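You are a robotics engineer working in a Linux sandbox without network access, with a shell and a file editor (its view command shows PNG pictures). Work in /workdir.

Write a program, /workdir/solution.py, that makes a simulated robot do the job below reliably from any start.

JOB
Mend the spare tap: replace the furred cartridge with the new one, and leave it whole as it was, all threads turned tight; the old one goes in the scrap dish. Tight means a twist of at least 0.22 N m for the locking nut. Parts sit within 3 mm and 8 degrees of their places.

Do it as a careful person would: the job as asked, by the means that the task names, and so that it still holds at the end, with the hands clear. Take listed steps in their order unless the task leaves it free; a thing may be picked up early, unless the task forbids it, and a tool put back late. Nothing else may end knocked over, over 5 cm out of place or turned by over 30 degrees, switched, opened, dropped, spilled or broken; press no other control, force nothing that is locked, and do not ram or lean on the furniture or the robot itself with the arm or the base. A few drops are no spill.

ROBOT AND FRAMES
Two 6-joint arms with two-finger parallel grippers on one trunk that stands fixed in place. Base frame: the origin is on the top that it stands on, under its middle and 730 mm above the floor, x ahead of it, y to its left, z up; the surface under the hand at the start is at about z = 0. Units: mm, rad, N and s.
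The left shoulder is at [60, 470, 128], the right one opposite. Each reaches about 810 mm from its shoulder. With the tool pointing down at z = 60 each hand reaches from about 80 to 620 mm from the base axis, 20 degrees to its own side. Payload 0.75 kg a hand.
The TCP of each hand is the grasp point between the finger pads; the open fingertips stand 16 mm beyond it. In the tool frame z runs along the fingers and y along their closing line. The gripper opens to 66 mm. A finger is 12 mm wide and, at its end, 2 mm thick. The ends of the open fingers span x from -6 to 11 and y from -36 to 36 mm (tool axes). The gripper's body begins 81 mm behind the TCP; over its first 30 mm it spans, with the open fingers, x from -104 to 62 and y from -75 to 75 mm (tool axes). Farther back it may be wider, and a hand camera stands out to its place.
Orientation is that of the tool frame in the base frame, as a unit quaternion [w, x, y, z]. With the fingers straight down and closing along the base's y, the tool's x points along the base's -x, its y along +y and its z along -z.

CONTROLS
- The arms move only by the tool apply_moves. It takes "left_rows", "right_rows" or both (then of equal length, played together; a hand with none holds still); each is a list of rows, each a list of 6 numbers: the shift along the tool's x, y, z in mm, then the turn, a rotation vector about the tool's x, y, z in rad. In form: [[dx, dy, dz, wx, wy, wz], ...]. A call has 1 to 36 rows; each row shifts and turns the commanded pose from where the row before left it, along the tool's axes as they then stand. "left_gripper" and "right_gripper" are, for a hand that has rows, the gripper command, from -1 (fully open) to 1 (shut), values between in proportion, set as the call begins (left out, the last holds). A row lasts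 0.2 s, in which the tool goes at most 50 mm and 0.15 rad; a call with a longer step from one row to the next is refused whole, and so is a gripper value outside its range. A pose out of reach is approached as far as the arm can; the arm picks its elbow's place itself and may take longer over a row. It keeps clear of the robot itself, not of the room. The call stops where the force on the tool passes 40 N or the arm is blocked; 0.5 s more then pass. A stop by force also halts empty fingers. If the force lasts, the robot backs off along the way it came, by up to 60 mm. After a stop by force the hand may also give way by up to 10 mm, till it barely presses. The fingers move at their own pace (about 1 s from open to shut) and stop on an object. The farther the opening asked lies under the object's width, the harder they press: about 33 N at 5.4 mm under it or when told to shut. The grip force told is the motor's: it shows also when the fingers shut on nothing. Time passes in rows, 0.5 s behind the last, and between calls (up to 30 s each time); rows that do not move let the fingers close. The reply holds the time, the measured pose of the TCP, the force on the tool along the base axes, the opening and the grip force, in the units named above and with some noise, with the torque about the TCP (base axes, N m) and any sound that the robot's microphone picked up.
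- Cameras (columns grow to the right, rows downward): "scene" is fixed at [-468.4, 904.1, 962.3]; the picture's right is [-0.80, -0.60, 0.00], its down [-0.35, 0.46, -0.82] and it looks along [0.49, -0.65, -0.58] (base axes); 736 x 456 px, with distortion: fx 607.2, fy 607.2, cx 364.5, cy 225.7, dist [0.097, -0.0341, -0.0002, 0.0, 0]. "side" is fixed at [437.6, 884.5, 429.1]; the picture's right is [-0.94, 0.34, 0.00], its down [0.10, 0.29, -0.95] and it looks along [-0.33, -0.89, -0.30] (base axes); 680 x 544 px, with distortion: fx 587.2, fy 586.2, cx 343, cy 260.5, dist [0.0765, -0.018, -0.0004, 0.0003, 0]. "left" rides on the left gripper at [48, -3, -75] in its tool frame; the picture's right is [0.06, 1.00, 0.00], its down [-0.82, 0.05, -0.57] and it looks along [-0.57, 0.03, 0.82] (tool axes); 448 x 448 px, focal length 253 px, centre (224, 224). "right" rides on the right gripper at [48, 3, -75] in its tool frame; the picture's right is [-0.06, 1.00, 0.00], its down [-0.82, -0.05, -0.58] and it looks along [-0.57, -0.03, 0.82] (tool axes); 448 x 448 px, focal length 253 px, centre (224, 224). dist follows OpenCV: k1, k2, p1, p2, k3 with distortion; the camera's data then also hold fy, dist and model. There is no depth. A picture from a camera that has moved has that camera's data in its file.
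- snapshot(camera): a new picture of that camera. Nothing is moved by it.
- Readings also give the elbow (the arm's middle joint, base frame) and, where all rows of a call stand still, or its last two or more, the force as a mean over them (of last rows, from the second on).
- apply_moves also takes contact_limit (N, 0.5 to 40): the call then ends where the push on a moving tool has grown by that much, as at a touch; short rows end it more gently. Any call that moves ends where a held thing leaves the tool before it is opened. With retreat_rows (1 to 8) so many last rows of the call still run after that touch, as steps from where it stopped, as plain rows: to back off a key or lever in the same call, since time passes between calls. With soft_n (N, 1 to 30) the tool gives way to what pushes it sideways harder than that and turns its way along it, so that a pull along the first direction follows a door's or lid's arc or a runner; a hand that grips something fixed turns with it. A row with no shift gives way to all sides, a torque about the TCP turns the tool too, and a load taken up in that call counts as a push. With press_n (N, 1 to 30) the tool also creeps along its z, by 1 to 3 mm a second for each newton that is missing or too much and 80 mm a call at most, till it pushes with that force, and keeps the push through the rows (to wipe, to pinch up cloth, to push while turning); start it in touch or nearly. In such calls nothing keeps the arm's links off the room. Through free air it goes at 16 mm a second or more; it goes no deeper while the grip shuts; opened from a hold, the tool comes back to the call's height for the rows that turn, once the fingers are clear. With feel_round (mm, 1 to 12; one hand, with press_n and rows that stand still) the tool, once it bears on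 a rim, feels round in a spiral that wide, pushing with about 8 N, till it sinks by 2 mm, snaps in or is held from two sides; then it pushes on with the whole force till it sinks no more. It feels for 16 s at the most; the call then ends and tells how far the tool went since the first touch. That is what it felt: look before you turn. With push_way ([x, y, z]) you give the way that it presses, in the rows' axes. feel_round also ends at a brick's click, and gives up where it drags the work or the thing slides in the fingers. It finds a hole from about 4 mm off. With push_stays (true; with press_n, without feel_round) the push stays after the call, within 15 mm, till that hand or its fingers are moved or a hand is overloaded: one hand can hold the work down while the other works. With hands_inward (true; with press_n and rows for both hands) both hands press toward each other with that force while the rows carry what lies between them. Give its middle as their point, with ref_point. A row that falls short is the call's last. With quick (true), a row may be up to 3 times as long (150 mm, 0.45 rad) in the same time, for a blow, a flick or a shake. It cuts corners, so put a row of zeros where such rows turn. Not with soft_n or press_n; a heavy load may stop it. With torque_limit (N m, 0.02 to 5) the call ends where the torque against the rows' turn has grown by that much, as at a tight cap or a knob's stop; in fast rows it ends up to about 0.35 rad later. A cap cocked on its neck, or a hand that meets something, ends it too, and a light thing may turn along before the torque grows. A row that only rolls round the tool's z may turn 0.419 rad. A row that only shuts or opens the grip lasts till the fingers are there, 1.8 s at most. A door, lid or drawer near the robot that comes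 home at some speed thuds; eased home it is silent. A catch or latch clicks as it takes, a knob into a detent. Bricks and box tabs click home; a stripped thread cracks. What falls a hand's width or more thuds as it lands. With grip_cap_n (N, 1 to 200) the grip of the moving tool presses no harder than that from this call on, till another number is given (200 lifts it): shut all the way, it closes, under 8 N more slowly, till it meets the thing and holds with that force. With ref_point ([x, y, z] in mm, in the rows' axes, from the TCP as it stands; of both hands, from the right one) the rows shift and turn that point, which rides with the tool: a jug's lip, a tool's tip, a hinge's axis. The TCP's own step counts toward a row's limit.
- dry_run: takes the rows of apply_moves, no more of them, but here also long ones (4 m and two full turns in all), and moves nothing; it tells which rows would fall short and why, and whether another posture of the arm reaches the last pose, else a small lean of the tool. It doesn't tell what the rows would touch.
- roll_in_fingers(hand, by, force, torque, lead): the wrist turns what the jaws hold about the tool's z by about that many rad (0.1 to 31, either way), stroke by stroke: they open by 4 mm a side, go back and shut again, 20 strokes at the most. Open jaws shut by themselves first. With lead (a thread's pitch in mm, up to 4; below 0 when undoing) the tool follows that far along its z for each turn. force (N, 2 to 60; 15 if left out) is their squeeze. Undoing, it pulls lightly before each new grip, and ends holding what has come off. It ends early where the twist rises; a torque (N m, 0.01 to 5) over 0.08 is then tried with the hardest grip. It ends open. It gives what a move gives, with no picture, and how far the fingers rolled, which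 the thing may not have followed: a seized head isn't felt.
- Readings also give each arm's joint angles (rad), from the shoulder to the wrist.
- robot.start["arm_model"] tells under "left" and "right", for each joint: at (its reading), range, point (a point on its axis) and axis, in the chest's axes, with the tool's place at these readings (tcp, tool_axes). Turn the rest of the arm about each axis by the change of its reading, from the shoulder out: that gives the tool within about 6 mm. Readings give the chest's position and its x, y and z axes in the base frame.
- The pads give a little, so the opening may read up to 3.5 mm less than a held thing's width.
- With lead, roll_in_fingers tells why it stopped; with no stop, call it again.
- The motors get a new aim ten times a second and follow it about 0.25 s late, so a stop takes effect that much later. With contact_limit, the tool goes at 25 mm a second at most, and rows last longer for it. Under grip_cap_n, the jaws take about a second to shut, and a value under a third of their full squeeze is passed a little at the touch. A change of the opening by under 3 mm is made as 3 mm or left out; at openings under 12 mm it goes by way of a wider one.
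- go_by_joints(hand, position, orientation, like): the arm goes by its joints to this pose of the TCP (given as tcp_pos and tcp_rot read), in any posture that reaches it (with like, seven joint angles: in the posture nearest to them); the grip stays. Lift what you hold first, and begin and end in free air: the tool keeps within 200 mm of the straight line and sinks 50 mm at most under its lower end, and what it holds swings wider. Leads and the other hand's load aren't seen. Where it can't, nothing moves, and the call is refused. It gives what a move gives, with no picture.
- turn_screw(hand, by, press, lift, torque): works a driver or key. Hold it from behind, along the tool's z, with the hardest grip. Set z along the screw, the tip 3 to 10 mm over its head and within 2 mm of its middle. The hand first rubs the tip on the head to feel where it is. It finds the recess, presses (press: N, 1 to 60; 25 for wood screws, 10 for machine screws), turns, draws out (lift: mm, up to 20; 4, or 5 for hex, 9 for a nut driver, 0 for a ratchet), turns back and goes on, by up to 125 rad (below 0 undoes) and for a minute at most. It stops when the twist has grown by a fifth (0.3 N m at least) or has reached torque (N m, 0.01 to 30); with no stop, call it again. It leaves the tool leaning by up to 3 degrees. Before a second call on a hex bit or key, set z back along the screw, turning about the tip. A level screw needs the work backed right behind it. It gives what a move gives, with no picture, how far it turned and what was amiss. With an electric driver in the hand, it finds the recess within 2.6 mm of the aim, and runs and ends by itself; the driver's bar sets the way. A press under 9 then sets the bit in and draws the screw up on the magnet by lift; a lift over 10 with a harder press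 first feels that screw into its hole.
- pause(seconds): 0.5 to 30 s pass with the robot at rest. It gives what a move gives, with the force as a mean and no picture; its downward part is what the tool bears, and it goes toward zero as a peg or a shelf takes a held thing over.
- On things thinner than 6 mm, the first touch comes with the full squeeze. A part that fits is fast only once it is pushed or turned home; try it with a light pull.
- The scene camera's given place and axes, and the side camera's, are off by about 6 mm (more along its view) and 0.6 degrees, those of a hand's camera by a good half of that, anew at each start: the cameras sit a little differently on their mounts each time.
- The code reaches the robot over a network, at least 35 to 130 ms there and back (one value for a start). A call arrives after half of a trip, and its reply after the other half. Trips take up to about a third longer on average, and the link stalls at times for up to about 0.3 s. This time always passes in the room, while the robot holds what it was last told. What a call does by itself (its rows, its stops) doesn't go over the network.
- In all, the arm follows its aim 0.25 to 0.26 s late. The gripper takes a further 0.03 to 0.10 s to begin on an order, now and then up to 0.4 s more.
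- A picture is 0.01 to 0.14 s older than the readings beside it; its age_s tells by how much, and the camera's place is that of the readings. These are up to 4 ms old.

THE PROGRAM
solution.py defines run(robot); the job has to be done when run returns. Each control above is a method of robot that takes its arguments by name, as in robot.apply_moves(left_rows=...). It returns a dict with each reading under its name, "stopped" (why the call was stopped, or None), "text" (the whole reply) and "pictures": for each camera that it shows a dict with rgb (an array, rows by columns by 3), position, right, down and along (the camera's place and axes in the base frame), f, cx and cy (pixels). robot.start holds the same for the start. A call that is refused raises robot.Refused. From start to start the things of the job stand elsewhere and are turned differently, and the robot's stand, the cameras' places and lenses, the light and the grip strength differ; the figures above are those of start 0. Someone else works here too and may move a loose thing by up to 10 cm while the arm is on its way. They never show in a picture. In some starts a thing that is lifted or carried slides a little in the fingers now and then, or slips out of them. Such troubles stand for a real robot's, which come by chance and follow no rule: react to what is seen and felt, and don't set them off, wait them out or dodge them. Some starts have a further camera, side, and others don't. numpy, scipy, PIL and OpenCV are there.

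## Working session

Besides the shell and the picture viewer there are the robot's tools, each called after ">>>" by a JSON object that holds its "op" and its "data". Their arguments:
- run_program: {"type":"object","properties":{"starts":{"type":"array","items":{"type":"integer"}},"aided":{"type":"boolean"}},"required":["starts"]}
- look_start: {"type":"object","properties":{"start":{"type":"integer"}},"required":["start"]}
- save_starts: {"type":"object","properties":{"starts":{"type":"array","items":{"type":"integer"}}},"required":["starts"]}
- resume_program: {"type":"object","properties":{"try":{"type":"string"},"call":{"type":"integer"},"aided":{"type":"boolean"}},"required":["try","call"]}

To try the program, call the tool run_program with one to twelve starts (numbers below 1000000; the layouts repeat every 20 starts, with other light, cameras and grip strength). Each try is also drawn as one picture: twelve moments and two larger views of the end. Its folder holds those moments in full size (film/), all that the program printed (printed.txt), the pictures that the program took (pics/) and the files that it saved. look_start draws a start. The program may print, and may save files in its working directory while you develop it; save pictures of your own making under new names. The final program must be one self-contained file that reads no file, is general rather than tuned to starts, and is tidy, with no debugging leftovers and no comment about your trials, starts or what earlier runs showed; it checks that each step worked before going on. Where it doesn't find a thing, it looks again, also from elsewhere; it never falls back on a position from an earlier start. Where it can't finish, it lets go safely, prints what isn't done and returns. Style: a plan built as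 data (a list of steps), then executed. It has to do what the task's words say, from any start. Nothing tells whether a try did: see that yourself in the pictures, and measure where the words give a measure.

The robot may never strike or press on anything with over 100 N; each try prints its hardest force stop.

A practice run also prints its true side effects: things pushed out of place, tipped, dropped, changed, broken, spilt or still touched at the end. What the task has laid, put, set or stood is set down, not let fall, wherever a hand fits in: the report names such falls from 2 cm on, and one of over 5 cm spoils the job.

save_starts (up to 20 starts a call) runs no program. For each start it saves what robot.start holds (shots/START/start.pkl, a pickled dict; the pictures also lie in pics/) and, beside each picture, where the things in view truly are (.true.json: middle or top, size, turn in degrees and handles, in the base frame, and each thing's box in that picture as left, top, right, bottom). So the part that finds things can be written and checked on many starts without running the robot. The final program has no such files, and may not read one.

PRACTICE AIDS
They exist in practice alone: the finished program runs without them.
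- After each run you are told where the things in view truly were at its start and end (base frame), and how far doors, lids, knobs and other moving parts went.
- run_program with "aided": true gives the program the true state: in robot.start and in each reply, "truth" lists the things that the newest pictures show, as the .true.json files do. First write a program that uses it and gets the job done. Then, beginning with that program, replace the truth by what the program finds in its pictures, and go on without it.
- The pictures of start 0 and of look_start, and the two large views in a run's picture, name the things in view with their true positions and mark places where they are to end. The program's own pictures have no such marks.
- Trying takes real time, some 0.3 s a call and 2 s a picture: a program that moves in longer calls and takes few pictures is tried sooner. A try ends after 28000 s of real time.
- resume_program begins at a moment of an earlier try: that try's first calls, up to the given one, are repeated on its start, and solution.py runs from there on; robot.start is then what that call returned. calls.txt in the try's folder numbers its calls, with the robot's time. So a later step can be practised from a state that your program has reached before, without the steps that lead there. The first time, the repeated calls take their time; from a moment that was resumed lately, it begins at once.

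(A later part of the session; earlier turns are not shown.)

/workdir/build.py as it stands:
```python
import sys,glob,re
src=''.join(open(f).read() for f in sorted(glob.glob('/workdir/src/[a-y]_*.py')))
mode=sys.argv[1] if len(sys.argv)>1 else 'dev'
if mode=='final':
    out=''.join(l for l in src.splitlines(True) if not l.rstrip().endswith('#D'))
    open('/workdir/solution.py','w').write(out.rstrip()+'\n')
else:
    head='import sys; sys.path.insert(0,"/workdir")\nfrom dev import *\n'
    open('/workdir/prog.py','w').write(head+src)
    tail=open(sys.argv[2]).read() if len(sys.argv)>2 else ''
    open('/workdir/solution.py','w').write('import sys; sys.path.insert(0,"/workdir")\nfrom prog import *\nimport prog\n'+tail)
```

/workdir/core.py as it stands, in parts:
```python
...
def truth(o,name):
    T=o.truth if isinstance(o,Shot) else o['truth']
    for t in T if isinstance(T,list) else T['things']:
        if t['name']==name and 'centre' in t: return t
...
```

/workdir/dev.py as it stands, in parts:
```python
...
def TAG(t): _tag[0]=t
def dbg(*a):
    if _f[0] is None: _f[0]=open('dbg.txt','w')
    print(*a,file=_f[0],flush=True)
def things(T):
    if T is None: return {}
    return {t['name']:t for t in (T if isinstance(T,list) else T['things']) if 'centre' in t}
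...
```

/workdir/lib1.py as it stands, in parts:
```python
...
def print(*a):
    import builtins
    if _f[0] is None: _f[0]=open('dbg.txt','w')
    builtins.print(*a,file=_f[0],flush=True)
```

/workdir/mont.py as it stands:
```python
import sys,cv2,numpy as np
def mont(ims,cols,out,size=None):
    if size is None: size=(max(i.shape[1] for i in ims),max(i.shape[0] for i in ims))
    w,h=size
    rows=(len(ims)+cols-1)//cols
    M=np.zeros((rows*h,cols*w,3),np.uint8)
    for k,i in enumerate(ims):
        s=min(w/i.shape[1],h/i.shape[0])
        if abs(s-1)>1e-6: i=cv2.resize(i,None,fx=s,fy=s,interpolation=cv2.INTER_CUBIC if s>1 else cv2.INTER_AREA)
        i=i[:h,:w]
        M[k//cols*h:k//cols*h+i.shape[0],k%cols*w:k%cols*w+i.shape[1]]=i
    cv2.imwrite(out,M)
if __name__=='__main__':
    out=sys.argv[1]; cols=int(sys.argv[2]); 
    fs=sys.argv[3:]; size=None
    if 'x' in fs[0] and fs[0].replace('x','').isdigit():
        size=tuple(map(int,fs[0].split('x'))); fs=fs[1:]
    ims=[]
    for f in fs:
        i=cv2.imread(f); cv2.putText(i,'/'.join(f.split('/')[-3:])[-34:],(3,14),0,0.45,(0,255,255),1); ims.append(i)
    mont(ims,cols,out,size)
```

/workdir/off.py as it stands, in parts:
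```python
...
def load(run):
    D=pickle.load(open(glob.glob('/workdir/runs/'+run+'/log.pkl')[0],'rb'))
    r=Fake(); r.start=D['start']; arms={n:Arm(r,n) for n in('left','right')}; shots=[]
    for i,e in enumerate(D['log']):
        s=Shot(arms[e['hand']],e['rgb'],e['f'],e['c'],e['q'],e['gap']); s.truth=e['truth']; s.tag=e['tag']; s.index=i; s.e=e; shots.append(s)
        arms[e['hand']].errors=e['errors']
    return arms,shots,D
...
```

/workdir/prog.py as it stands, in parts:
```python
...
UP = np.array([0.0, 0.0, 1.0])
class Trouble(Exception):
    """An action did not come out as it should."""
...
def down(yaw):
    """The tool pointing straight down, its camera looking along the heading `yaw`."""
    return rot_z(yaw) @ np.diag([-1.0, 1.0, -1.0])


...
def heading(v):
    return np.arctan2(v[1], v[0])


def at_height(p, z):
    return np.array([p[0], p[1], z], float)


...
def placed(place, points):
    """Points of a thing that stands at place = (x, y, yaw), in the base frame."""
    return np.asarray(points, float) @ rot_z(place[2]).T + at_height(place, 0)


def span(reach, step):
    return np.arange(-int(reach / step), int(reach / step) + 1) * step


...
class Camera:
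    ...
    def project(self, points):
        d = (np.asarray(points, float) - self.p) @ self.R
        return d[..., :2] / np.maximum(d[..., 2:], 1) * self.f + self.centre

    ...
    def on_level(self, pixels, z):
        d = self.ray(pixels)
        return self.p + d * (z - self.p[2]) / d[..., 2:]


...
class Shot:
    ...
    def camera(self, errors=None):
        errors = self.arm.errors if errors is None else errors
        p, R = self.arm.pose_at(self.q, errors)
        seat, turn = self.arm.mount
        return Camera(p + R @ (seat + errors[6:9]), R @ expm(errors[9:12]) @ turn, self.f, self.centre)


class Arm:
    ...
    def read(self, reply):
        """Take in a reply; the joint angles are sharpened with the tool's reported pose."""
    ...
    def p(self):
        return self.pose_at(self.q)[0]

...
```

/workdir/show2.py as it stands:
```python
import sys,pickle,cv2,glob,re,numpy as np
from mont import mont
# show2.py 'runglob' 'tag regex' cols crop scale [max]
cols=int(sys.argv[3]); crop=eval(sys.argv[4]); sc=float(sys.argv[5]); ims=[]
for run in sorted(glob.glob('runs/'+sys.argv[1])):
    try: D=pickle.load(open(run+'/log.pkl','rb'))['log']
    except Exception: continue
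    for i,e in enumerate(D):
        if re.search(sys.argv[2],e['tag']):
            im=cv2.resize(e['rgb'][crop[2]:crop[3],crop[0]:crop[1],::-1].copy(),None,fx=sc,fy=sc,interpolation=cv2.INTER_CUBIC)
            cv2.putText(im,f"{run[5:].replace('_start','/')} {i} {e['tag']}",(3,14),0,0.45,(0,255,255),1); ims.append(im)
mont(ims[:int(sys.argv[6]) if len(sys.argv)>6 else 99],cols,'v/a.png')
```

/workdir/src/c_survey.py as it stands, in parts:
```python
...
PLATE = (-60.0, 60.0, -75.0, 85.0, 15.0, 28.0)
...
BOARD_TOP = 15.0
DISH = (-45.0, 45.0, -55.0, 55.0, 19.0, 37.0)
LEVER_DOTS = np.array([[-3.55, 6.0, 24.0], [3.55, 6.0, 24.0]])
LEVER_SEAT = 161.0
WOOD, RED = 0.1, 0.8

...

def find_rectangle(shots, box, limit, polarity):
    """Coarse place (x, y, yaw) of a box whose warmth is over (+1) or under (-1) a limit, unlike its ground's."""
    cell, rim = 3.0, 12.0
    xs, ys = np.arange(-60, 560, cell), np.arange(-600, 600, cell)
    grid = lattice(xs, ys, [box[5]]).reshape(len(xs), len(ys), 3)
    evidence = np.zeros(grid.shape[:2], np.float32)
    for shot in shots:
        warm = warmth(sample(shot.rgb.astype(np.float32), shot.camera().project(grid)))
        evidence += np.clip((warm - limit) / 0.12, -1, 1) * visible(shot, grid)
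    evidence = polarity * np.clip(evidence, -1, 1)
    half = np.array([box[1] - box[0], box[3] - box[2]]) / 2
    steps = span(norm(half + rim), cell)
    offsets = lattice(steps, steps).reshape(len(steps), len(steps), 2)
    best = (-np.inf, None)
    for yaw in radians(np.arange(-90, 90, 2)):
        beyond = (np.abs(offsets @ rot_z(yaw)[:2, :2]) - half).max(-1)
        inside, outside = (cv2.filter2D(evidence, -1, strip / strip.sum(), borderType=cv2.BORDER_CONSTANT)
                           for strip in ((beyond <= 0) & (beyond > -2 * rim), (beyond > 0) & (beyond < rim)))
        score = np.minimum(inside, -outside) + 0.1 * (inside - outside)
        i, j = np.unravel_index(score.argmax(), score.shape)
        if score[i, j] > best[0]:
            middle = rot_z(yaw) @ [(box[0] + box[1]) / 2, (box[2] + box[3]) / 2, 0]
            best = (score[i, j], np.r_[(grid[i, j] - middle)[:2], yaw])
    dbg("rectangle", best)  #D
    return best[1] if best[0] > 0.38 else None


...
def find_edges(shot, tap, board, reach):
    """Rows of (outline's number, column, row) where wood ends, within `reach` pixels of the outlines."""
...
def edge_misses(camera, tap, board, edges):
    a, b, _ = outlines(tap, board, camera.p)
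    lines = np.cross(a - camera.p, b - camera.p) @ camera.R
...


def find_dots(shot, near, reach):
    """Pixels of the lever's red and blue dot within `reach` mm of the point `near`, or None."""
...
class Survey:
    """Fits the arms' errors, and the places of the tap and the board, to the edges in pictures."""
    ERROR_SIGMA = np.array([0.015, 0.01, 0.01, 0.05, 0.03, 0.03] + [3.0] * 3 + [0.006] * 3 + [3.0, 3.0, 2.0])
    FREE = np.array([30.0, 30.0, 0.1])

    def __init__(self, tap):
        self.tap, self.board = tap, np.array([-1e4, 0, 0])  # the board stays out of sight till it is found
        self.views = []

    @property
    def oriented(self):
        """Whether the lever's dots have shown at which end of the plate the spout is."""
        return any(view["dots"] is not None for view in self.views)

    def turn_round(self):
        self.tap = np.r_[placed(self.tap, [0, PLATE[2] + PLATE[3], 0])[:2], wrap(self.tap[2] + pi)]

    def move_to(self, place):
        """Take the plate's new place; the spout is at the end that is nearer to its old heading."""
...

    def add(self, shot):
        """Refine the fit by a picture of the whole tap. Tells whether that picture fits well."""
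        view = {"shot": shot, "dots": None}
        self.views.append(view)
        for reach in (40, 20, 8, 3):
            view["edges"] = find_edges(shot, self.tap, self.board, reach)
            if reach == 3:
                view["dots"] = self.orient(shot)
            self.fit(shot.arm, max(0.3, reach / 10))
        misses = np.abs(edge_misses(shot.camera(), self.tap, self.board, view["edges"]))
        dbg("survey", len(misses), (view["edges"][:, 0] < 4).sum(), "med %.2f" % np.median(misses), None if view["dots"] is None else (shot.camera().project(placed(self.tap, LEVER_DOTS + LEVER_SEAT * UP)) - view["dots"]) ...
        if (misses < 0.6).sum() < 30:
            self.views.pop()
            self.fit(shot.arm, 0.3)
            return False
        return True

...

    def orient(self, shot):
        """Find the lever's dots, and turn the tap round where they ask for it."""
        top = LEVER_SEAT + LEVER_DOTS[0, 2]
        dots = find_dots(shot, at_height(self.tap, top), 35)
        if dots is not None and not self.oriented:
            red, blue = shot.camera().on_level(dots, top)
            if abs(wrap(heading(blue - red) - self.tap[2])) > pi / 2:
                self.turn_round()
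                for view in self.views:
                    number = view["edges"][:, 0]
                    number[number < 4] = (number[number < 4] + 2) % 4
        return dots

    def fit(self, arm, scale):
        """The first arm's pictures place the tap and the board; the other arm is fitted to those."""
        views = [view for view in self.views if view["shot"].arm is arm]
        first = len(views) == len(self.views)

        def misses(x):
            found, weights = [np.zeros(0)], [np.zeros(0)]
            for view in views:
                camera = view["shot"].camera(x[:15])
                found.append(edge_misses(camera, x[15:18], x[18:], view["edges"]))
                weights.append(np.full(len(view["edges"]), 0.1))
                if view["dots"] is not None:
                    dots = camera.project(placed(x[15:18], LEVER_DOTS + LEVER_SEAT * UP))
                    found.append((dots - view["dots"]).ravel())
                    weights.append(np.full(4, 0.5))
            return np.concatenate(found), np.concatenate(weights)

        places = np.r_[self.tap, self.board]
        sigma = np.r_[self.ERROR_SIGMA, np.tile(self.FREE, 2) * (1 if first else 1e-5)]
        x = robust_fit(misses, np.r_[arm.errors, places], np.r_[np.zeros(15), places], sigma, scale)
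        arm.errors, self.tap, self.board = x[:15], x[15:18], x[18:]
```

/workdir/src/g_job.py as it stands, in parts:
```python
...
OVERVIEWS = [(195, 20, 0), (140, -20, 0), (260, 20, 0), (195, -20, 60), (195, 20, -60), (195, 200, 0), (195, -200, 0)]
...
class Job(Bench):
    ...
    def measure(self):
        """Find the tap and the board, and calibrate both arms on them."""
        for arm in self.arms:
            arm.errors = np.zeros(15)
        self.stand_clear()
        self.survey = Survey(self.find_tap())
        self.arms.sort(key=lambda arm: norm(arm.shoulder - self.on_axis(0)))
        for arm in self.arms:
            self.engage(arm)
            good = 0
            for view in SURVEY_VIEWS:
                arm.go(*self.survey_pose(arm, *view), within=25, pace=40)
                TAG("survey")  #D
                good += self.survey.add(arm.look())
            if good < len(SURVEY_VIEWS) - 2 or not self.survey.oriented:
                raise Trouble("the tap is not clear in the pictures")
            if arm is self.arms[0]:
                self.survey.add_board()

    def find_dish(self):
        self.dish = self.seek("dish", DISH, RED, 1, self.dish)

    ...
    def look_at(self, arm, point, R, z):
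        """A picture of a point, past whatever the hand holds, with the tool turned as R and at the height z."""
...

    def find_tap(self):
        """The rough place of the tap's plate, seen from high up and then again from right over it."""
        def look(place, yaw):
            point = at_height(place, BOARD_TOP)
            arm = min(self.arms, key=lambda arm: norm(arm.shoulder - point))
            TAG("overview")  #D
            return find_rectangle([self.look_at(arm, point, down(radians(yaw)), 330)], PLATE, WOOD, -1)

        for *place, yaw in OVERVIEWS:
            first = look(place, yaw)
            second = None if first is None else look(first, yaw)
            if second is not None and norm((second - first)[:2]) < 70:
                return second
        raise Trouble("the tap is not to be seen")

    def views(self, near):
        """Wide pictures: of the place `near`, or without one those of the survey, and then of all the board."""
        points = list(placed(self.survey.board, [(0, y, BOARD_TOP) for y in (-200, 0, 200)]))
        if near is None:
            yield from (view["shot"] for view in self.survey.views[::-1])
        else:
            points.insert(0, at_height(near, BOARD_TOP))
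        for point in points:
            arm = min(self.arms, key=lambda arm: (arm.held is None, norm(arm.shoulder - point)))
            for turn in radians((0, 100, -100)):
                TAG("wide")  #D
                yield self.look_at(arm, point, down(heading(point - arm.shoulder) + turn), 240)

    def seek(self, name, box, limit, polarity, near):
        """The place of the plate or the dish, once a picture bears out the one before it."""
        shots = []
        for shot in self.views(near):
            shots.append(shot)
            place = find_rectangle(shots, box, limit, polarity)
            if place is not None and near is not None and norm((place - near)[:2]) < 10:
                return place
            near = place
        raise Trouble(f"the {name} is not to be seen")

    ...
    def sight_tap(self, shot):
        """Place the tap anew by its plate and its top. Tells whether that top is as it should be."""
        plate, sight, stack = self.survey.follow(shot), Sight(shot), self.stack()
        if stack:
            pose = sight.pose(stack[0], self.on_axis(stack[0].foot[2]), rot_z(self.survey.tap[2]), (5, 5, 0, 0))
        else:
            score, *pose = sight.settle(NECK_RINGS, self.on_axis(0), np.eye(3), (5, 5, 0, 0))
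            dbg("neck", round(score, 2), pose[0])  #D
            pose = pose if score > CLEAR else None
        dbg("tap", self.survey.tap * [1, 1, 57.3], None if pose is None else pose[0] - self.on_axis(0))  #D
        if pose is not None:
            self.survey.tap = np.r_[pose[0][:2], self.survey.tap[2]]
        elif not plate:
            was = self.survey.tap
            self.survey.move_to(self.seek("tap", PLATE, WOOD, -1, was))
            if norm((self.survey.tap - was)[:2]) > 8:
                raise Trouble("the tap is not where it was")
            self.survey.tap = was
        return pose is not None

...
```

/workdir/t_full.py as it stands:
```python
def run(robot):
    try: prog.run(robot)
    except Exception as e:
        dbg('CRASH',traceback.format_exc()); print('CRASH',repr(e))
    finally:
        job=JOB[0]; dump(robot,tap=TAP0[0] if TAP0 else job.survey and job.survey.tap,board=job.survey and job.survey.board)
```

>>> {"op": "run_program", "data": {"starts": [53,55,58,59,61,63,52,56], "aided": true}}

```text
start 53: the program ran to its end; ended at 182 s after 80 calls; force stops 0; side effects: none; picture: runs/024_start53/film.png
truly, at the start (base frame, mm): new cartridge middle [180.0, -90.0, 46.0], turned -110.0 degrees; dome cover middle [145.0, 45.0, 140.0], turned -90.0 degrees; tap lever middle [145.0, 79.0, 173.0], turned -90.0 degrees; scrap dish top [145.0, -175.0, 19.0], turned -90.0 degrees; tap body middle [145.0, 71.0, 73.0], turned -90.0 degrees; spare tap leaflet middle [461.0, 219.0, 133.0], turned -95.0 degrees; tap board middle [195.0, 55.0, 8.0], turned -90.0 degrees; scrap dish middle [145.0, -175.0, 26.0], turned -90.0 degrees
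truly, at the end (base frame, mm): new cartridge middle [180.0, -90.0, 46.0], turned -110.0 degrees; dome cover middle [145.0, 45.0, 140.0], turned -90.0 degrees; tap lever middle [145.0, 79.0, 174.0], turned -90.0 degrees; scrap dish top [145.0, -175.0, 19.0], turned -90.0 degrees; tap body middle [145.0, 71.0, 73.0], turned -90.0 degrees; tap board middle [195.0, 55.0, 8.0], turned -90.0 degrees; scrap dish middle [145.0, -175.0, 26.0], turned -90.0 degrees; spare tap leaflet middle [461.0, 219.0, 133.0], turned -95.0 degrees
trouble new cartridge the new cartridge is out of reach
trouble lever the lever is not where it was
trouble dome the dome is not where it was
trouble nut the tap is not where it was

start 55: the program ran to its end; ended at 430 s after 183 calls; force stops 0; side effects: tap cover on the floor; tap worn was dropped, not set down; picture: runs/024_start55/film.png
truly, at the start (base frame, mm): new cartridge middle [315.0, -87.0, 46.0], turned -66.0 degrees; dome cover middle [245.0, 45.0, 140.0], turned -90.0 degrees; tap lever middle [245.0, 79.0, 173.0], turned -90.0 degrees; scrap dish top [245.0, -175.0, 19.0], turned -90.0 degrees; tap body middle [245.0, 71.0, 73.0], turned -90.0 degrees; scrap dish middle [245.0, -175.0, 26.0], turned -90.0 degrees; tap board middle [295.0, 55.0, 8.0], turned -90.0 degrees; spare tap leaflet middle [572.0, 299.0, 133.0], turned -91.0 degrees
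truly, at the end (base frame, mm): new cartridge middle [374.0, -126.0, 46.0], turned -50.0 degrees; locking nut middle [331.0, 78.0, 29.0], turned 114.0 degrees; dome cover middle [601.0, 846.0, -709.0], turned 107.0 degrees; tap lever middle [325.0, -53.0, 27.0], turned -2.0 degrees; furred cartridge middle [367.0, -16.0, 30.0], turned 91.0 degrees; scrap dish top [245.0, -175.0, 19.0], turned -90.0 degrees; tap body middle [245.0, 71.0, 73.0], turned -90.0 degrees; tap board middle [295.0, 55.0, 8.0], turned -90.0 degrees; scrap dish middle [245.0, -175.0, 26.0], turned -90.0 degrees; spare tap leaflet middle [572.0, 299.0, 133.0], turned -91.0 degrees
new [369.0, -86.0, 46.0] 0; lev [325.0, -52.0, 27.0] 180; dom [601.0, 846.0, -709.0] 180; nut [330.0, 76.0, 35.0] 161; old [367.0, -16.0, 30.0] 90;

start 58: the program ran to its end; ended at 133 s after 59 calls; force stops 0; side effects: none; picture: runs/024_start58/film.png
truly, at the start (base frame, mm): new cartridge middle [199.0, -88.0, 46.0], turned 44.0 degrees; dome cover middle [145.0, 45.0, 140.0], turned -90.0 degrees; tap lever middle [145.0, 79.0, 173.0], turned -90.0 degrees; scrap dish top [145.0, -175.0, 19.0], turned -90.0 degrees; tap body middle [145.0, 71.0, 73.0], turned -90.0 degrees; tap board middle [195.0, 55.0, 8.0], turned -90.0 degrees; scrap dish middle [145.0, -175.0, 26.0], turned -90.0 degrees; spare tap leaflet middle [451.0, 304.0, 133.0], turned -89.0 degrees
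truly, at the end (base frame, mm): new cartridge middle [242.0, -151.0, 29.0], turned -1.0 degrees; dome cover middle [145.0, 45.0, 140.0], turned -90.0 degrees; tap lever middle [145.0, 79.0, 173.0], turned -90.0 degrees; scrap dish top [145.0, -175.0, 19.0], turned -90.0 degrees; scrap dish middle [145.0, -175.0, 26.0], turned -90.0 degrees; tap board middle [195.0, 55.0, 8.0], turned -90.0 degrees; tap body middle [145.0, 71.0, 73.0], turned -90.0 degrees; spare tap leaflet middle [451.0, 304.0, 133.0], turned -89.0 degrees
trouble new cartridge a pose is out of reach
trouble lever a pose is out of reach

start 59: the program ran to its end; ended at 423 s after 184 calls; force stops 0; side effects: tap worn was dropped, not set down; picture: runs/024_start59/film.png
truly, at the start (base frame, mm): new cartridge middle [158.0, -158.0, 46.0], turned 0.0 degrees; dome cover middle [195.0, -55.0, 140.0], turned -90.0 degrees; tap lever middle [195.0, -21.0, 173.0], turned -90.0 degrees; scrap dish top [195.0, -275.0, 19.0], turned -90.0 degrees; scrap dish middle [195.0, -275.0, 26.0], turned -90.0 degrees; spare tap leaflet middle [510.0, 174.0, 133.0], turned -94.0 degrees
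truly, at the end (base frame, mm): new cartridge middle [131.0, -186.0, 29.0], turned -73.0 degrees; locking nut middle [386.0, 655.0, 23.0], turned 68.0 degrees; dome cover middle [283.0, 86.0, 36.0], turned 147.0 degrees; tap lever middle [302.0, -56.0, 27.0], turned -88.0 degrees; furred cartridge middle [258.0, -116.0, 43.0], turned 71.0 degrees; scrap dish top [195.0, -275.0, 19.0], turned -90.0 degrees; tap body middle [195.0, -29.0, 73.0], turned -90.0 degrees; tap board middle [245.0, -45.0, 8.0], turned -90.0 degrees; scrap dish middle [195.0, -275.0, 26.0], turned -90.0 degrees; spare tap leaflet middle [510.0, 174.0, 133.0], turned -94.0 degrees
new [131.0, -186.0, 29.0] 90; lev [301.0, -55.0, 27.0] 180; dom [286.0, 79.0, 36.0] 180; nut [386.0, 655.0, 23.0] 90; old [258.0, -116.0, 43.0] 91;

start 61: the program ran to its end; ended at 489 s after 204 calls; force stops 0; side effects: tap worn was dropped, not set down; picture: runs/024_start61/film.png
truly, at the start (base frame, mm): new cartridge middle [318.0, -114.0, 46.0], turned 57.0 degrees; dome cover middle [245.0, 45.0, 140.0], turned -90.0 degrees; tap lever middle [245.0, 79.0, 173.0], turned -90.0 degrees; scrap dish top [189.0, -161.0, 19.0], turned -99.0 degrees; tap body middle [245.0, 71.0, 73.0], turned -90.0 degrees; scrap dish middle [189.0, -161.0, 26.0], turned -99.0 degrees; tap board middle [295.0, 55.0, 8.0], turned -90.0 degrees; spare tap leaflet middle [551.0, 275.0, 133.0], turned -85.0 degrees
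truly, at the end (base frame, mm): new cartridge middle [392.0, -91.0, 29.0], turned 115.0 degrees; locking nut middle [486.0, -61.0, 14.0], turned -38.0 degrees; dome cover middle [512.0, -2.0, 21.0], turned 139.0 degrees; tap lever middle [331.0, 108.0, 35.0], turned -132.0 degrees; furred cartridge middle [309.0, 24.0, 45.0], turned -110.0 degrees; scrap dish top [189.0, -161.0, 19.0], turned -99.0 degrees; tap body middle [245.0, 71.0, 73.0], turned -90.0 degrees; tap board middle [295.0, 55.0, 8.0], turned -90.0 degrees; scrap dish middle [189.0, -161.0, 26.0], turned -99.0 degrees; spare tap leaflet middle [551.0, 275.0, 133.0], turned -85.0 degrees
new [392.0, -91.0, 29.0] 90; lev [331.0, 108.0, 35.0] 167; dom [512.0, -2.0, 21.0] 180; nut [486.0, -61.0, 14.0] 0; old [309.0, 24.0, 45.0] 91;

start 63: the program ran to its end; ended at 193 s after 80 calls; force stops 0; side effects: none; picture: runs/024_start63/film.png
truly, at the start (base frame, mm): new cartridge middle [311.0, -83.0, 46.0], turned 63.0 degrees; dome cover middle [245.0, 45.0, 140.0], turned -90.0 degrees; tap lever middle [245.0, 79.0, 173.0], turned -90.0 degrees; scrap dish top [202.0, -163.0, 19.0], turned 88.0 degrees; tap body middle [245.0, 71.0, 73.0], turned -90.0 degrees; scrap dish middle [202.0, -163.0, 26.0], turned 88.0 degrees; tap board middle [295.0, 55.0, 8.0], turned -90.0 degrees; spare tap leaflet middle [533.0, 327.0, 133.0], turned -90.0 degrees
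truly, at the end (base frame, mm): new cartridge middle [311.0, -83.0, 46.0], turned 63.0 degrees; dome cover middle [245.0, 45.0, 140.0], turned -90.0 degrees; tap lever middle [244.0, 78.0, 174.0], turned -88.0 degrees; scrap dish top [202.0, -163.0, 19.0], turned 88.0 degrees; scrap dish middle [202.0, -163.0, 26.0], turned 88.0 degrees; tap body middle [245.0, 71.0, 73.0], turned -90.0 degrees; spare tap leaflet middle [533.0, 327.0, 133.0], turned -90.0 degrees; tap board middle [295.0, 55.0, 8.0], turned -90.0 degrees
trouble new cartridge the new cartridge is out of reach
trouble lever the lever is not where it was
trouble dome the tap is not where it was

start 52: the program ran to its end; ended at 491 s after 206 calls; force stops 0; side effects: tap worn was dropped, not set down; picture: runs/024_start52/film.png
truly, at the start (base frame, mm): new cartridge middle [147.0, -86.0, 46.0], turned -174.0 degrees; dome cover middle [195.0, 45.0, 140.0], turned -90.0 degrees; tap lever middle [195.0, 79.0, 173.0], turned -90.0 degrees; scrap dish top [195.0, -175.0, 19.0], turned -90.0 degrees; tap body middle [195.0, 71.0, 73.0], turned -90.0 degrees; scrap dish middle [195.0, -175.0, 26.0], turned -90.0 degrees; tap board middle [245.0, 55.0, 8.0], turned -90.0 degrees; spare tap leaflet middle [495.0, 334.0, 133.0], turned -93.0 degrees
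truly, at the end (base frame, mm): new cartridge middle [75.0, -67.0, 15.0], turned 4.0 degrees; locking nut middle [201.0, 287.0, 38.0], turned -151.0 degrees; dome cover middle [389.0, 120.0, 29.0], turned -60.0 degrees; tap lever middle [389.0, 301.0, 17.0], turned -92.0 degrees; furred cartridge middle [232.0, 69.0, 60.0], turned -113.0 degrees; scrap dish top [195.0, -175.0, 19.0], turned -90.0 degrees; tap body middle [195.0, 71.0, 73.0], turned -90.0 degrees; tap board middle [245.0, 55.0, 8.0], turned -90.0 degrees; scrap dish middle [195.0, -175.0, 26.0], turned -90.0 degrees; spare tap leaflet middle [506.0, 334.0, 133.0], turned -91.0 degrees
new [75.0, -67.0, 15.0] 90; lev [389.0, 301.0, 17.0] 150; dom [389.0, 120.0, 29.0] 81; nut [201.0, 287.0, 38.0] 90; old [232.0, 69.0, 60.0] 0;

start 56: the program ran to its end; ended at 440 s after 187 calls; force stops 0; side effects: tap worn was dropped, not set down; picture: runs/024_start56/film.png
truly, at the start (base frame, mm): new cartridge middle [166.0, -85.0, 46.0], turned 41.0 degrees; dome cover middle [145.0, 45.0, 140.0], turned -90.0 degrees; tap lever middle [145.0, 79.0, 173.0], turned -90.0 degrees; scrap dish top [145.0, -175.0, 19.0], turned -90.0 degrees; tap body middle [145.0, 71.0, 73.0], turned -90.0 degrees; scrap dish middle [145.0, -175.0, 26.0], turned -90.0 degrees; tap board middle [195.0, 55.0, 8.0], turned -90.0 degrees; spare tap leaflet middle [441.0, 295.0, 133.0], turned -92.0 degrees
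truly, at the end (base frame, mm): new cartridge middle [145.0, -117.0, 37.0], turned 40.0 degrees; locking nut middle [49.0, 206.0, 22.0], turned -110.0 degrees; dome cover middle [182.0, 213.0, 36.0], turned -92.0 degrees; tap lever middle [346.0, 64.0, 14.0], turned 119.0 degrees; furred cartridge middle [228.0, 46.0, 29.0], turned -1.0 degrees; scrap dish top [145.0, -176.0, 19.0], turned -90.0 degrees; tap body middle [145.0, 71.0, 73.0], turned -90.0 degrees; tap board middle [195.0, 55.0, 8.0], turned -90.0 degrees; scrap dish middle [145.0, -176.0, 26.0], turned -90.0 degrees; spare tap leaflet middle [454.0, 294.0, 133.0], turned -89.0 degrees
new [145.0, -117.0, 37.0] 74; lev [345.0, 64.0, 14.0] 30; dom [182.0, 213.0, 36.0] 0; nut [49.0, 206.0, 22.0] 89; old [228.0, 46.0, 29.0] 90;
```

```bash
cd /workdir && for s in 53 63; do echo "## $s"; grep -Ev "^[lr] t" runs/024_start$s/dbg.txt | head -34 | cut -c1-215; done; grep -B3 -A1 TROUBLE runs/024_start58/dbg.txt | cut -c1-250
```

```text
## 53
===== find the tap and calibrate the arms 0
rectangle (np.float32(0.5462085), array([141.,  46.,   0.]))
rectangle (np.float32(0.5620714), array([154. ,  27. ,  -1.6]))
survey 76 76 med 0.07 [22.1 31.5  9.1 38. ] dq [-0.  -0.  -0.   1.1  0.4 -0.1] [ 0.   0.1 -0.3] [0. 0. 0.] [ 0.1 -0.   0.1] tap [149.6  33.7 -90.4] [-10000.      0.      0.]
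survey 97 97 med 0.21 [-30.9  25.  -44.1  10. ] dq [-0.   0.1  0.2  3.1  1.9 -1.1] [-1.3  1.9 -1.2] [ 0.  -0.1  0. ] [ 0.  -0.1  0.3] tap [133.3  41.  -91.4] [-10000.      0.      0.]
survey 76 76 med 0.07 [-26.3 -25.3 -14.8 -39.7] dq [ 0.   0.1  0.4  3.4  1.6 -0.2] [-1.6  0.9 -2.4] [ 0.  -0.2 -0. ] [ 0.  -0.1  0.3] tap [132.   39.3 -90.4] [-10000.      0.      0.]
survey 37 37 med 0.10 [-31.2  12.8 -36.8  -6.2] dq [-0.   0.2  0.1  3.3  0.3 -0.4] [-1.2  0.9 -1.6] [ 0.1 -0.2  0. ] [0.  0.  0.4] tap [134.8  27.7 -90.8] [-10000.      0.      0.]
survey 51 51 med 0.55 [53.   0.  59.2 20.5] dq [ 0.  -0.2 -0.2  3.8  0.5 -0.9] [-1.9  0.7 -3.4] [-0.   0.1  0. ] [-0.   0.   1.2] tap [128.8  24.5 -91.3] [-10000.      0.      0.]
survey 78 78 med 0.17 [  4.  -40.4  22.7 -45.5] dq [ 0.   0.4 -0.1  4.7  0.3 -0.9] [-2.7  1.2 -2.9] [-0.   0.1  0. ] [-0.  -0.   0.7] tap [124.7  25.3 -91.4] [-10000.      0.      0.]
survey 76 76 med 0.15 [ 32.7 -41.   45.  -26.2] dq [ 0.   0.  -0.1  0.5  0.   0.2] [-1.7 -0.1  1. ] [-0.1 -0.3 -0. ] [-0.  -0.   0.7] tap [155.8  28.4 -90. ] [-10000.      0.      0.]
rectangle (np.float32(0.9934849), array([192.,  51.,   0.]))
board [193.8  54.5   0. ] [158.6  30.3 -90. ]
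survey 265 79 med 0.09 [-34.8 -11.  -28.7 -19.8] dq [-0.3 -0.8 -0.3  5.1 -1.6 -2.1] [ 2.7 -1.   0.6] [-0.1 -0.1 -0.1] [ 0.6 -2.9 -0. ] tap [158.6  30.3 -90. ] [193.8  54.5   0. ]
survey 98 60 med 0.13 [  5.9 -52.8  24.8 -50.3] dq [-0.5 -0.9 -0.4  5.2 -1.5 -2.2] [ 1.7 -0.6  0.7] [-0.1 -0.1 -0.1] [ 0.8 -2.9 -0.2] tap [158.6  30.3 -90. ] [193.8  54.5   0. ]
survey 106 36 med 0.06 [66.6  0.1 63.3 20.5] dq [-1.2 -0.9 -0.4  5.4 -1.4 -2.8] [ 0.5 -0.6  0.8] [ 0.2 -0.1 -0.1] [-3.4 -3.4  0.3] tap [158.6  30.3 -90. ] [193.8  54.5   0. ]
survey 140 76 med 0.17 [ 24.8 -46.1  38.7 -34.4] dq [-1.2 -0.9 -0.1  5.3 -1.5 -2.9] [ 1.2 -0.7  0.5] [ 0.1 -0.3 -0.1] [-4.1 -2.8  0.5] tap [158.6  30.3 -90. ] [193.8  54.5   0. ]
survey 119 77 med 0.13 [-40.6  48.3 -52.4  32.9] dq [-1.3 -0.8 -0.1  5.3 -1.6 -3. ] [ 0.7 -0.9  0.7] [ 0.1 -0.2 -0.1] [-4.9 -3.1  1.1] tap [158.6  30.3 -90. ] [193.8  54.5   0. ]
survey 139 40 med 0.24 [51.4 42.9 33.4 54.7] dq [-1.3 -0.8 -0.1  5.5 -1.6 -3. ] [ 0.8 -0.8  0.5] [ 0.2 -0.2 -0.1] [-4.4 -2.9  1.2] tap [158.6  30.3 -90. ] [193.8  54.5   0. ]
survey 186 76 med 0.12 [-13.1  63.4 -29.2  55.1] dq [-1.7 -0.1 -1.   5.2 -1.3 -3.4] [ 0.2 -0.7 -4. ] [ 0.2 -0.1 -0.1] [-9.9 -3.7 -2. ] tap [158.6  30.3 -90. ] [193.8  54.5   0. ]
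===== find the scrap dish 36
rectangle (np.float32(0.24976136), array([ 138. , -177. ,    0.1]))
rectangle (np.float32(0.86165214), array([ 144. , -171. ,    1.5]))
rectangle (np.float32(0.90143234), array([ 144. , -171. ,    1.5]))
===== find the new cartridge 36
find 14 new cartridge 0.44 [180.1 -90.7  15. ]
rib -56 -1.0 105
POSE 16 inspect new cartridge | new cartridge 0.54 [180.3 -87.5  15. ] err [156.9 -81.9   0. ] yaw 110.0 tilt 0.0/0
rib -56 -1.0 105
rib 60 29.0 78
POSE 17 inspect new cartridge | new cartridge 0.56 [179.2 -88.7  15. ] err [155.8 -83.2   0. ] yaw 110.0 tilt 0.0/0
rib 60 29.0 78
rib -74 2.0 18
POSE 18 inspect new cartridge | new cartridge 0.51 [179.4 -87.3  15. ] err [156.  -81.8   0. ] yaw 110.0 tilt 0.0/0
rib -74 2.0 18
## 63
===== find the tap and calibrate the arms 0
rectangle (np.float32(0.27441362), array([246.3,  46. ,   0.1]))
rectangle (np.float32(0.2687285), array([258.,   1.,   0.]))
rectangle (np.float32(0.41323978), array([265. ,  26.7,  -1.5]))
rectangle (np.float32(0.42717788), array([268. ,  29.7,  -1.5]))
survey 50 50 med 0.08 [21.3 31.8  8.6 35.2] dq [-0.1 -0.1 -0.   2.3  0.2 -0.2] [ 0.1  0.1 -0.3] [0. 0. 0.] [0.1 0.1 0.1] tap [257.6  29.7 -87.6] [-10000.      0.      0.]
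survey 45 45 med 0.12 [-56.3  32.7 -66.4  14.5] dq [-0.  -0.3 -0.2  3.5  0.2 -1.9] [-2.2 -0.3 -1.4] [ 0.1 -0.2  0.1] [ 0.  -0.   0.5] tap [245.   14.8 -89.7] [-10000.      0.      0.]
survey 76 76 med 0.12 [-28.3 -31.3 -14.6 -43.1] dq [-0.  -0.1  0.   3.9  1.6 -2.7] [-2.6  1.1 -0.3] [-0.1 -0.2  0.1] [ 0.  -0.   0.3] tap [238.   27.6 -90.4] [-10000.      0.      0.]
survey 58 58 med 0.06 [-49.9  20.5 -52.4   0. ] dq [ 0.   0.1  0.1  2.   0.4 -3. ] [-3.1  0.9 -0.7] [-0.1 -0.2  0.1] [-0. -0.  0.] tap [254.2  26.4 -90.4] [-10000.      0.      0.]
survey 42 42 med 0.08 [ 60.4 -12.5  62.7   7.8] dq [ 0.   0.   0.1  1.9  0.4 -3. ] [-3.3  0.9 -0.8] [-0.1 -0.2  0.1] [-0.   0.   0.1] tap [254.5  26.5 -90.5] [-10000.      0.      0.]
survey 60 60 med 0.16 [  0.  -43.5  20.2 -45.1] dq [-0.   0.3  0.2  4.1  0.3 -2.4] [-3.   2.  -0.4] [ 0.1 -0.2  0.1] [-0.   0.  -0.4] tap [241.4  21.5 -90.2] [-10000.      0.      0.]
survey 76 76 med 0.12 [ 39.2 -34.8  48.2 -17.8] dq [-0.  -0.   0.1  1.9  0.6 -3.1] [-3.1  0.6 -1.3] [-0.2 -0.2  0.1] [-0.  -0.   0.2] tap [253.8  27.3 -90.6] [-10000.      0.      0.]
rectangle (np.float32(0.7441919), array([288.,  54.,   0.]))
board [289.5  49.3  -0.6] [254.   26.  -90.5]
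survey 280 79 med 0.10 [-34.4  -5.5 -30.5 -14.1] dq [ 0.8 -0.2  0.1  1.4 -2.1  0.3] [3.3 1.3 4. ] [ 0.  -0.1 -0. ] [-2.7 -3.4 -1.4] tap [254.   26.  -90.5] [289.5  49.3  -0.6]
survey 115 73 med 0.11 [-10.5 -47.6   8.3 -47.9] dq [ 0.7 -0.4  0.1  1.5 -2.3  0.2] [2.5 1.9 4.2] [ 0.1  0.2 -0. ] [-2.9 -3.3 -1.6] tap [254.   26.  -90.5] [289.5  49.3  -0.6]
survey 100 55 med 0.15 [68.5 -4.4 71.1 23. ] dq [-0.6 -0.6  0.   2.  -1.6 -1.1] [ 1.4 -0.2  6.1] [-0. -0. -0.] [-7.2  0.4 -0.2] tap [254.   26.  -90.5] [289.5  49.3  -0.6]
survey 150 76 med 0.19 [ 19.8 -46.5  35.9 -36.7] dq [-0.3 -0.4  0.7  1.9 -2.4 -0.7] [ 3.  -0.2  0.2] [-0.  -0.1 -0. ] [-6.2 -1.6 -0.6] tap [254.   26.  -90.5] [289.5  49.3  -0.6]
survey 150 79 med 0.21 [-41.5  47.  -54.   34.1] dq [-0.4 -0.4  0.8  1.5 -2.4 -1.2] [0.6 0.3 1.2] [ 0.1  0.1 -0. ] [-9.5 -0.9 -0.1] tap [254.   26.  -90.5] [289.5  49.3  -0.6]
survey 173 75 med 0.16 None dq [-0.6 -0.4  0.9  1.3 -2.6 -1.3] [0.8 0.  1.3] [ 0.1  0.  -0.1] [-11.9  -0.1   0.3] tap [254.   26.  -90.5] [289.5  49.3  -0.6]
survey 193 76 med 0.11 [ -5.8  61.9 -22.9  56.8] dq [-1.3  0.2  0.2  1.6 -2.5 -1.8] [ 1.5 -0.7  0.1] [-0.  -0.1 -0.1] [-16.9  -0.4   0.9] tap [254.   26.  -90.5] [289.5  49.3  -0.6]
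===== find the scrap dish 44
rectangle (np.float32(0.20478752), array([ 198. , -171. ,    0.2]))
rectangle (np.float32(0.7551797), array([ 195. , -165. ,    1.5]))
rectangle (np.float32(0.77252936), array([ 195. , -165. ,    1.5]))
===== find the new cartridge 44
find 17 new cartridge 0.39 [303.6 -86.8  15. ]
rib 66 13.0 50
POSE 18 inspect new cartridge | new cartridge 0.58 [304.2 -86.3  15. ] err [178.4 -48.2   0. ] yaw -62.5 tilt 0.0/0
rib 66 13.0 50
rib -22 275.0 320
POSE 19 inspect new cartridge | new cartridge 0.56 [304.1 -85.3  15. ] err [178.3 -47.2   0. ] yaw 90.1 tilt 0.0/0
rib -22 274.0 319
TROUBLE the new cartridge is out of reach [('route', 945)] 50
shut 28.6 p [197.3 -91.6  55.6] F [ 1.7  5.8 -0.3]
r t 125.1 n 1 to [197.3 -91.6 240. ] e [1.2 1.7 0.2] [ 0.2 -0.1  0. ] F [-2.5 -6.7 -6. ] gap 28.6
r t 127.7 n 1 to [241.3 -90.  110. ] e [-0.4 -0.6 -1.6] [-0.1 -0.2  0.2] F [-3.3 -8.4 -2.8] gap 28.6
TROUBLE a pose is out of reach [('rise', 1113), ('go', 352), ('step', 329), ('path', 311)] 55
bear 0 at [241.9 -89.1 111.7] F [-2.2 -6.5 -0.8] gap 65.6
ease 0.9986190348380646
TROUBLE a pose is out of reach [('pick', 1253), ('engage', 1096), ('rest', 1090), ('go', 352), ('step', 329), ('path', 311)] 57
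bear 0 at [242.  -89.  111.8] F [-2.5 -4.7 -1.6] gap 65.6
```

```bash
cd /workdir && python3 - <<'E'
import json,glob
from dev import things
for s in range(20):
    T={}
    for f in glob.glob(f'shots/{s}/**/*.true.json',recursive=True): T.update(things(json.load(open(f))))
    l=T['spare tap leaflet']; t=T['dome cover']['centre']
    print(s,[l['centre'][0]-t[0]-50,l['centre'][1]-t[1]-10],l['size'],l['yaw'],l['tilt'],l['foot_top_z'],end=' | ') if s<3 else print([l['centre'][0]-t[0]-50,l['centre'][1]-t[1]-10],l['yaw'],end=' ')
E
python3 show2.py '024_start*' 'close' 5 '(94,354,40,250)' 1.1
```

```text
0 [267.0, 177.0] [420.0, 193.0, 265.0] -92.0 0 [0.0, 265.0] | 1 [255.0, 221.0] [420.0, 193.0, 265.0] -85.0 0 [0.0, 265.0] | 2 [244.0, 267.0] [420.0, 193.0, 265.0] -89.0 0 [0.0, 265.0] | [238.0, 272.0] -90.0 [272.0, 152.0] -92.0 [274.0, 190.0] -91.0 [256.0, 212.0] -90.0 [279.0, 262.0] -88.0 [283.0, 164.0] -90.0 [264.0, 175.0] -87.0 Traceback (most recent call last):
  File "<stdin>", line 6, in <module>
KeyError: 'spare tap leaflet'
```

View /workdir/v/a.png

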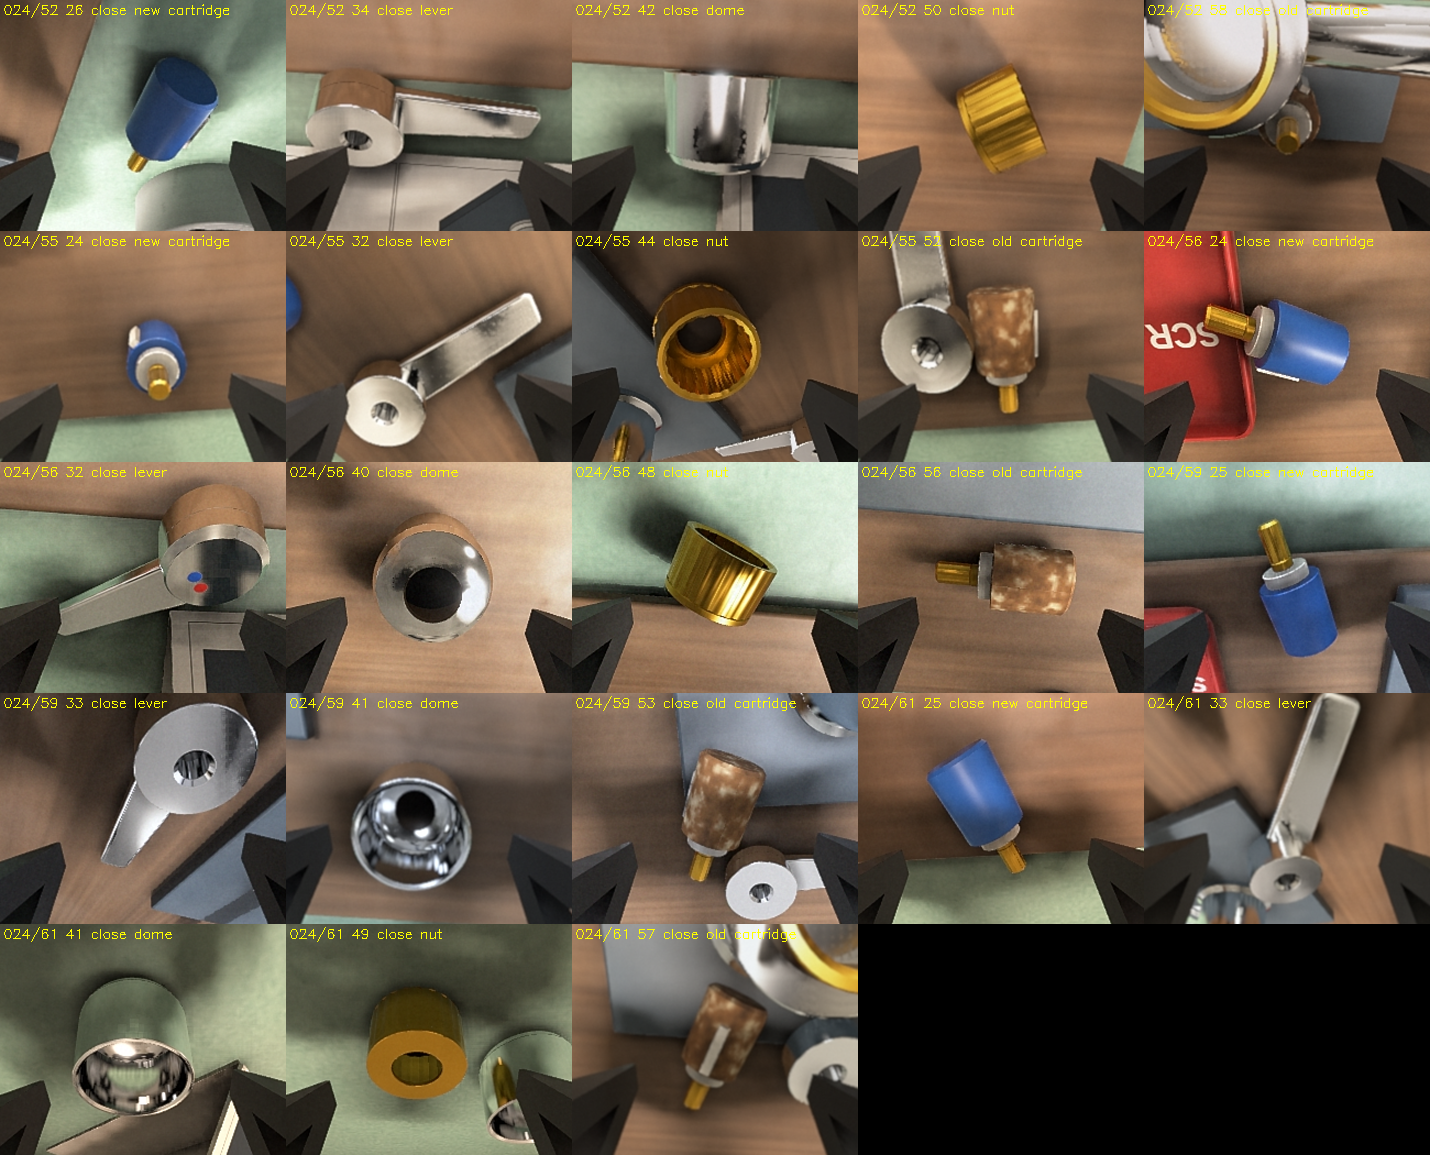

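```bash
cd /workdir && python3 - <<'E'
def sub(f,a,b,n=1):
    s=open(f).read(); assert s.count(a)==n,(f,a,s.count(a)); open(f,'w').write(s.replace(a,b))
def cut(f,a,b,new=''):
    s=open(f).read(); i=s.index(a); j=s.index(b,i); open(f,'w').write(s[:i]+new+s[j:])
f='src/c_survey.py'
sub(f,'''def find_rectangle(shots, box, limit, polarity):
    """Coarse place (x, y, yaw) of a box whose warmth is over (+1) or under (-1) a limit, unlike its ground's."""
''','''def find_rectangle(shots, box, limit, polarity, yaw=None):
    """Coarse place (x, y, yaw) of a box whose warmth is over (+1) or under (-1) a limit, unlike its ground's."""
    yaws = radians(np.arange(-90, 90, 2)) if yaw is None else yaw + radians(span(30, 2))
''')
sub(f,'for yaw in radians(np.arange(-90, 90, 2)):','for yaw in yaws:')
cut(f,'    @property\n    def oriented','    def add(self, shot):')
cut(f,'    def orient(self, shot):','    def fit(self, arm, scale):')
sub(f,'''        view = {"shot": shot, "dots": None}
        self.views.append(view)
        for reach in (40, 20, 8, 3):
            view["edges"] = find_edges(shot, self.tap, self.board, reach)
            if reach == 3:
                view["dots"] = self.orient(shot)
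            self.fit(shot.arm, max(0.3, reach / 10))
        misses = np.abs(edge_misses(shot.camera(), self.tap, self.board, view["edges"]))
''','''        view = {"shot": shot, "dots": find_dots(shot, at_height(self.tap, LEVER_TOP), 45)}
        self.views.append(view)
        for reach in (40, 20, 8, 3):
            view["edges"] = find_edges(shot, self.tap, self.board, reach)
            self.fit(shot.arm, max(0.3, reach / 10))
        misses = np.abs(edge_misses(shot.camera(), self.tap, self.board, view["edges"]))
        dots = shot.camera().project(placed(self.tap, LEVER_DOTS + LEVER_SEAT * UP))
''')
sub(f,'if (misses < 0.6).sum() < 30:','if (misses < 0.6).sum() < 30 or view["dots"] is not None and np.abs(dots - view["dots"]).max() > 5:')
sub(f,'LEVER_SEAT = 161.0\n','LEVER_SEAT, LEVER_TOP = 161.0, 185.0\n')
f='src/g_job.py'
sub(f,''' or not self.survey.oriented:''',':')
cut(f,'    def find_tap(self):','    def views(self, near):','''    def find_tap(self):
        """The tap's rough place: its plate is sought from high up, and its lever's dots tell its heading."""
        def look(place, yaw):
            point = at_height(place, BOARD_TOP)
            arm = min(self.arms, key=lambda arm: norm(arm.shoulder - point))
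            TAG("overview")  #D
            return self.look_at(arm, point, down(radians(yaw)), 330)

        for *place, yaw in OVERVIEWS:
            place = find_rectangle([look(place, yaw)], PLATE, WOOD, -1)
            if place is not None:
                shot = look(place, yaw)
                dots = find_dots(shot, at_height(place, LEVER_TOP), 60)
                dbg("dots", dots)  #D
                if dots is not None:
                    red, blue = shot.camera().on_level(dots, LEVER_TOP)
                    place = find_rectangle([shot], PLATE, WOOD, -1, heading(blue - red))
                    if place is not None and norm((place - red)[:2]) < 40:
                        return place
        raise Trouble("the tap is not to be seen")

''')
sub(f,'def seek(self, name, box, limit, polarity, near):','def seek(self, name, near, *shape):')
sub(f,'place = find_rectangle(shots, box, limit, polarity)','place = find_rectangle(shots, *shape)')
sub(f,'self.seek("dish", DISH, RED, 1, self.dish)','self.seek("dish", self.dish, DISH, RED, 1)')
sub(f,'''            was = self.survey.tap
            self.survey.move_to(self.seek("tap", PLATE, WOOD, -1, was))
            if norm((self.survey.tap - was)[:2]) > 8:
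                raise Trouble("the tap is not where it was")
            self.survey.tap = was
''','''            place = self.seek("tap", self.survey.tap, PLATE, WOOD, -1, self.survey.tap[2])
            if norm((place - self.survey.tap)[:2]) > 8:
                self.survey.tap = place
                raise Trouble("the tap is not where it was")
''')
E
python3 build.py dev t_full.py; cat > an23.py <<'E'
from off import *
R=[]
prog.dbg=lambda *a: R.append(a[1][0]) if a[0]=='rectangle' else None
for d in sorted(glob.glob('runs/024_start*')):
    arms,shots,D=load(d[5:])
    for a in arms.values(): a.errors=np.zeros(15)
    T={}
    for s in shots: T.update({k:v for k,v in s.truth.items() if k not in T})
    tap=np.array(T['dome cover']['centre'],float)
    out=[]
    for s in shots:
        if s.tag!='overview': continue
        dots=find_dots(s,at_height(tap,185),60)
        if dots is None: out.append(None); continue
        red,blue=s.camera().on_level(dots,185); p=find_rectangle([s],PLATE,WOOD,-1,heading(blue-red))
        out.append(('%.0f'%np.degrees(heading(blue-red)),'%.2f'%R[-1],None if p is None else ((p-red)[:2].round().tolist(),round(np.degrees(p[2])))))
    print(d[5:],*out,flush=True)
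E
python3 an23.py;  python3 show2.py '024_start*' 'overview' 5 '(0,448,0,260)' .64
```

```text
024_start52 ('-2', '0.67', ([10.0, -8.0], 0)) ('-2', '0.66', ([9.0, -8.0], -4))
024_start53 ('-1', '0.50', ([2.0, -8.0], 1)) ('0', '0.32', None)
024_start55 ('-3', '0.66', ([-4.0, -12.0], -3)) ('-3', '0.73', ([-3.0, -13.0], -3))
024_start56 ('1', '0.89', ([9.0, -6.0], 1)) ('0', '0.68', ([6.0, -8.0], 0))
024_start58 ('0', '0.85', ([5.0, -10.0], 0)) ('-0', '0.61', ([1.0, -10.0], 2))
024_start59 ('2', '0.17', None) ('-3', '0.56', ([-5.0, 2.0], -3)) ('-2', '0.38', ([-6.0, 1.0], -2))
024_start61 ('2', '0.84', ([3.0, -1.0], 0)) ('1', '0.65', ([7.0, -0.0], 1))
024_start63 ('4', '0.27', None) ('-1', '0.26', None) ('4', '0.32', None) ('4', '0.40', ([8.0, -6.0], 4))
```

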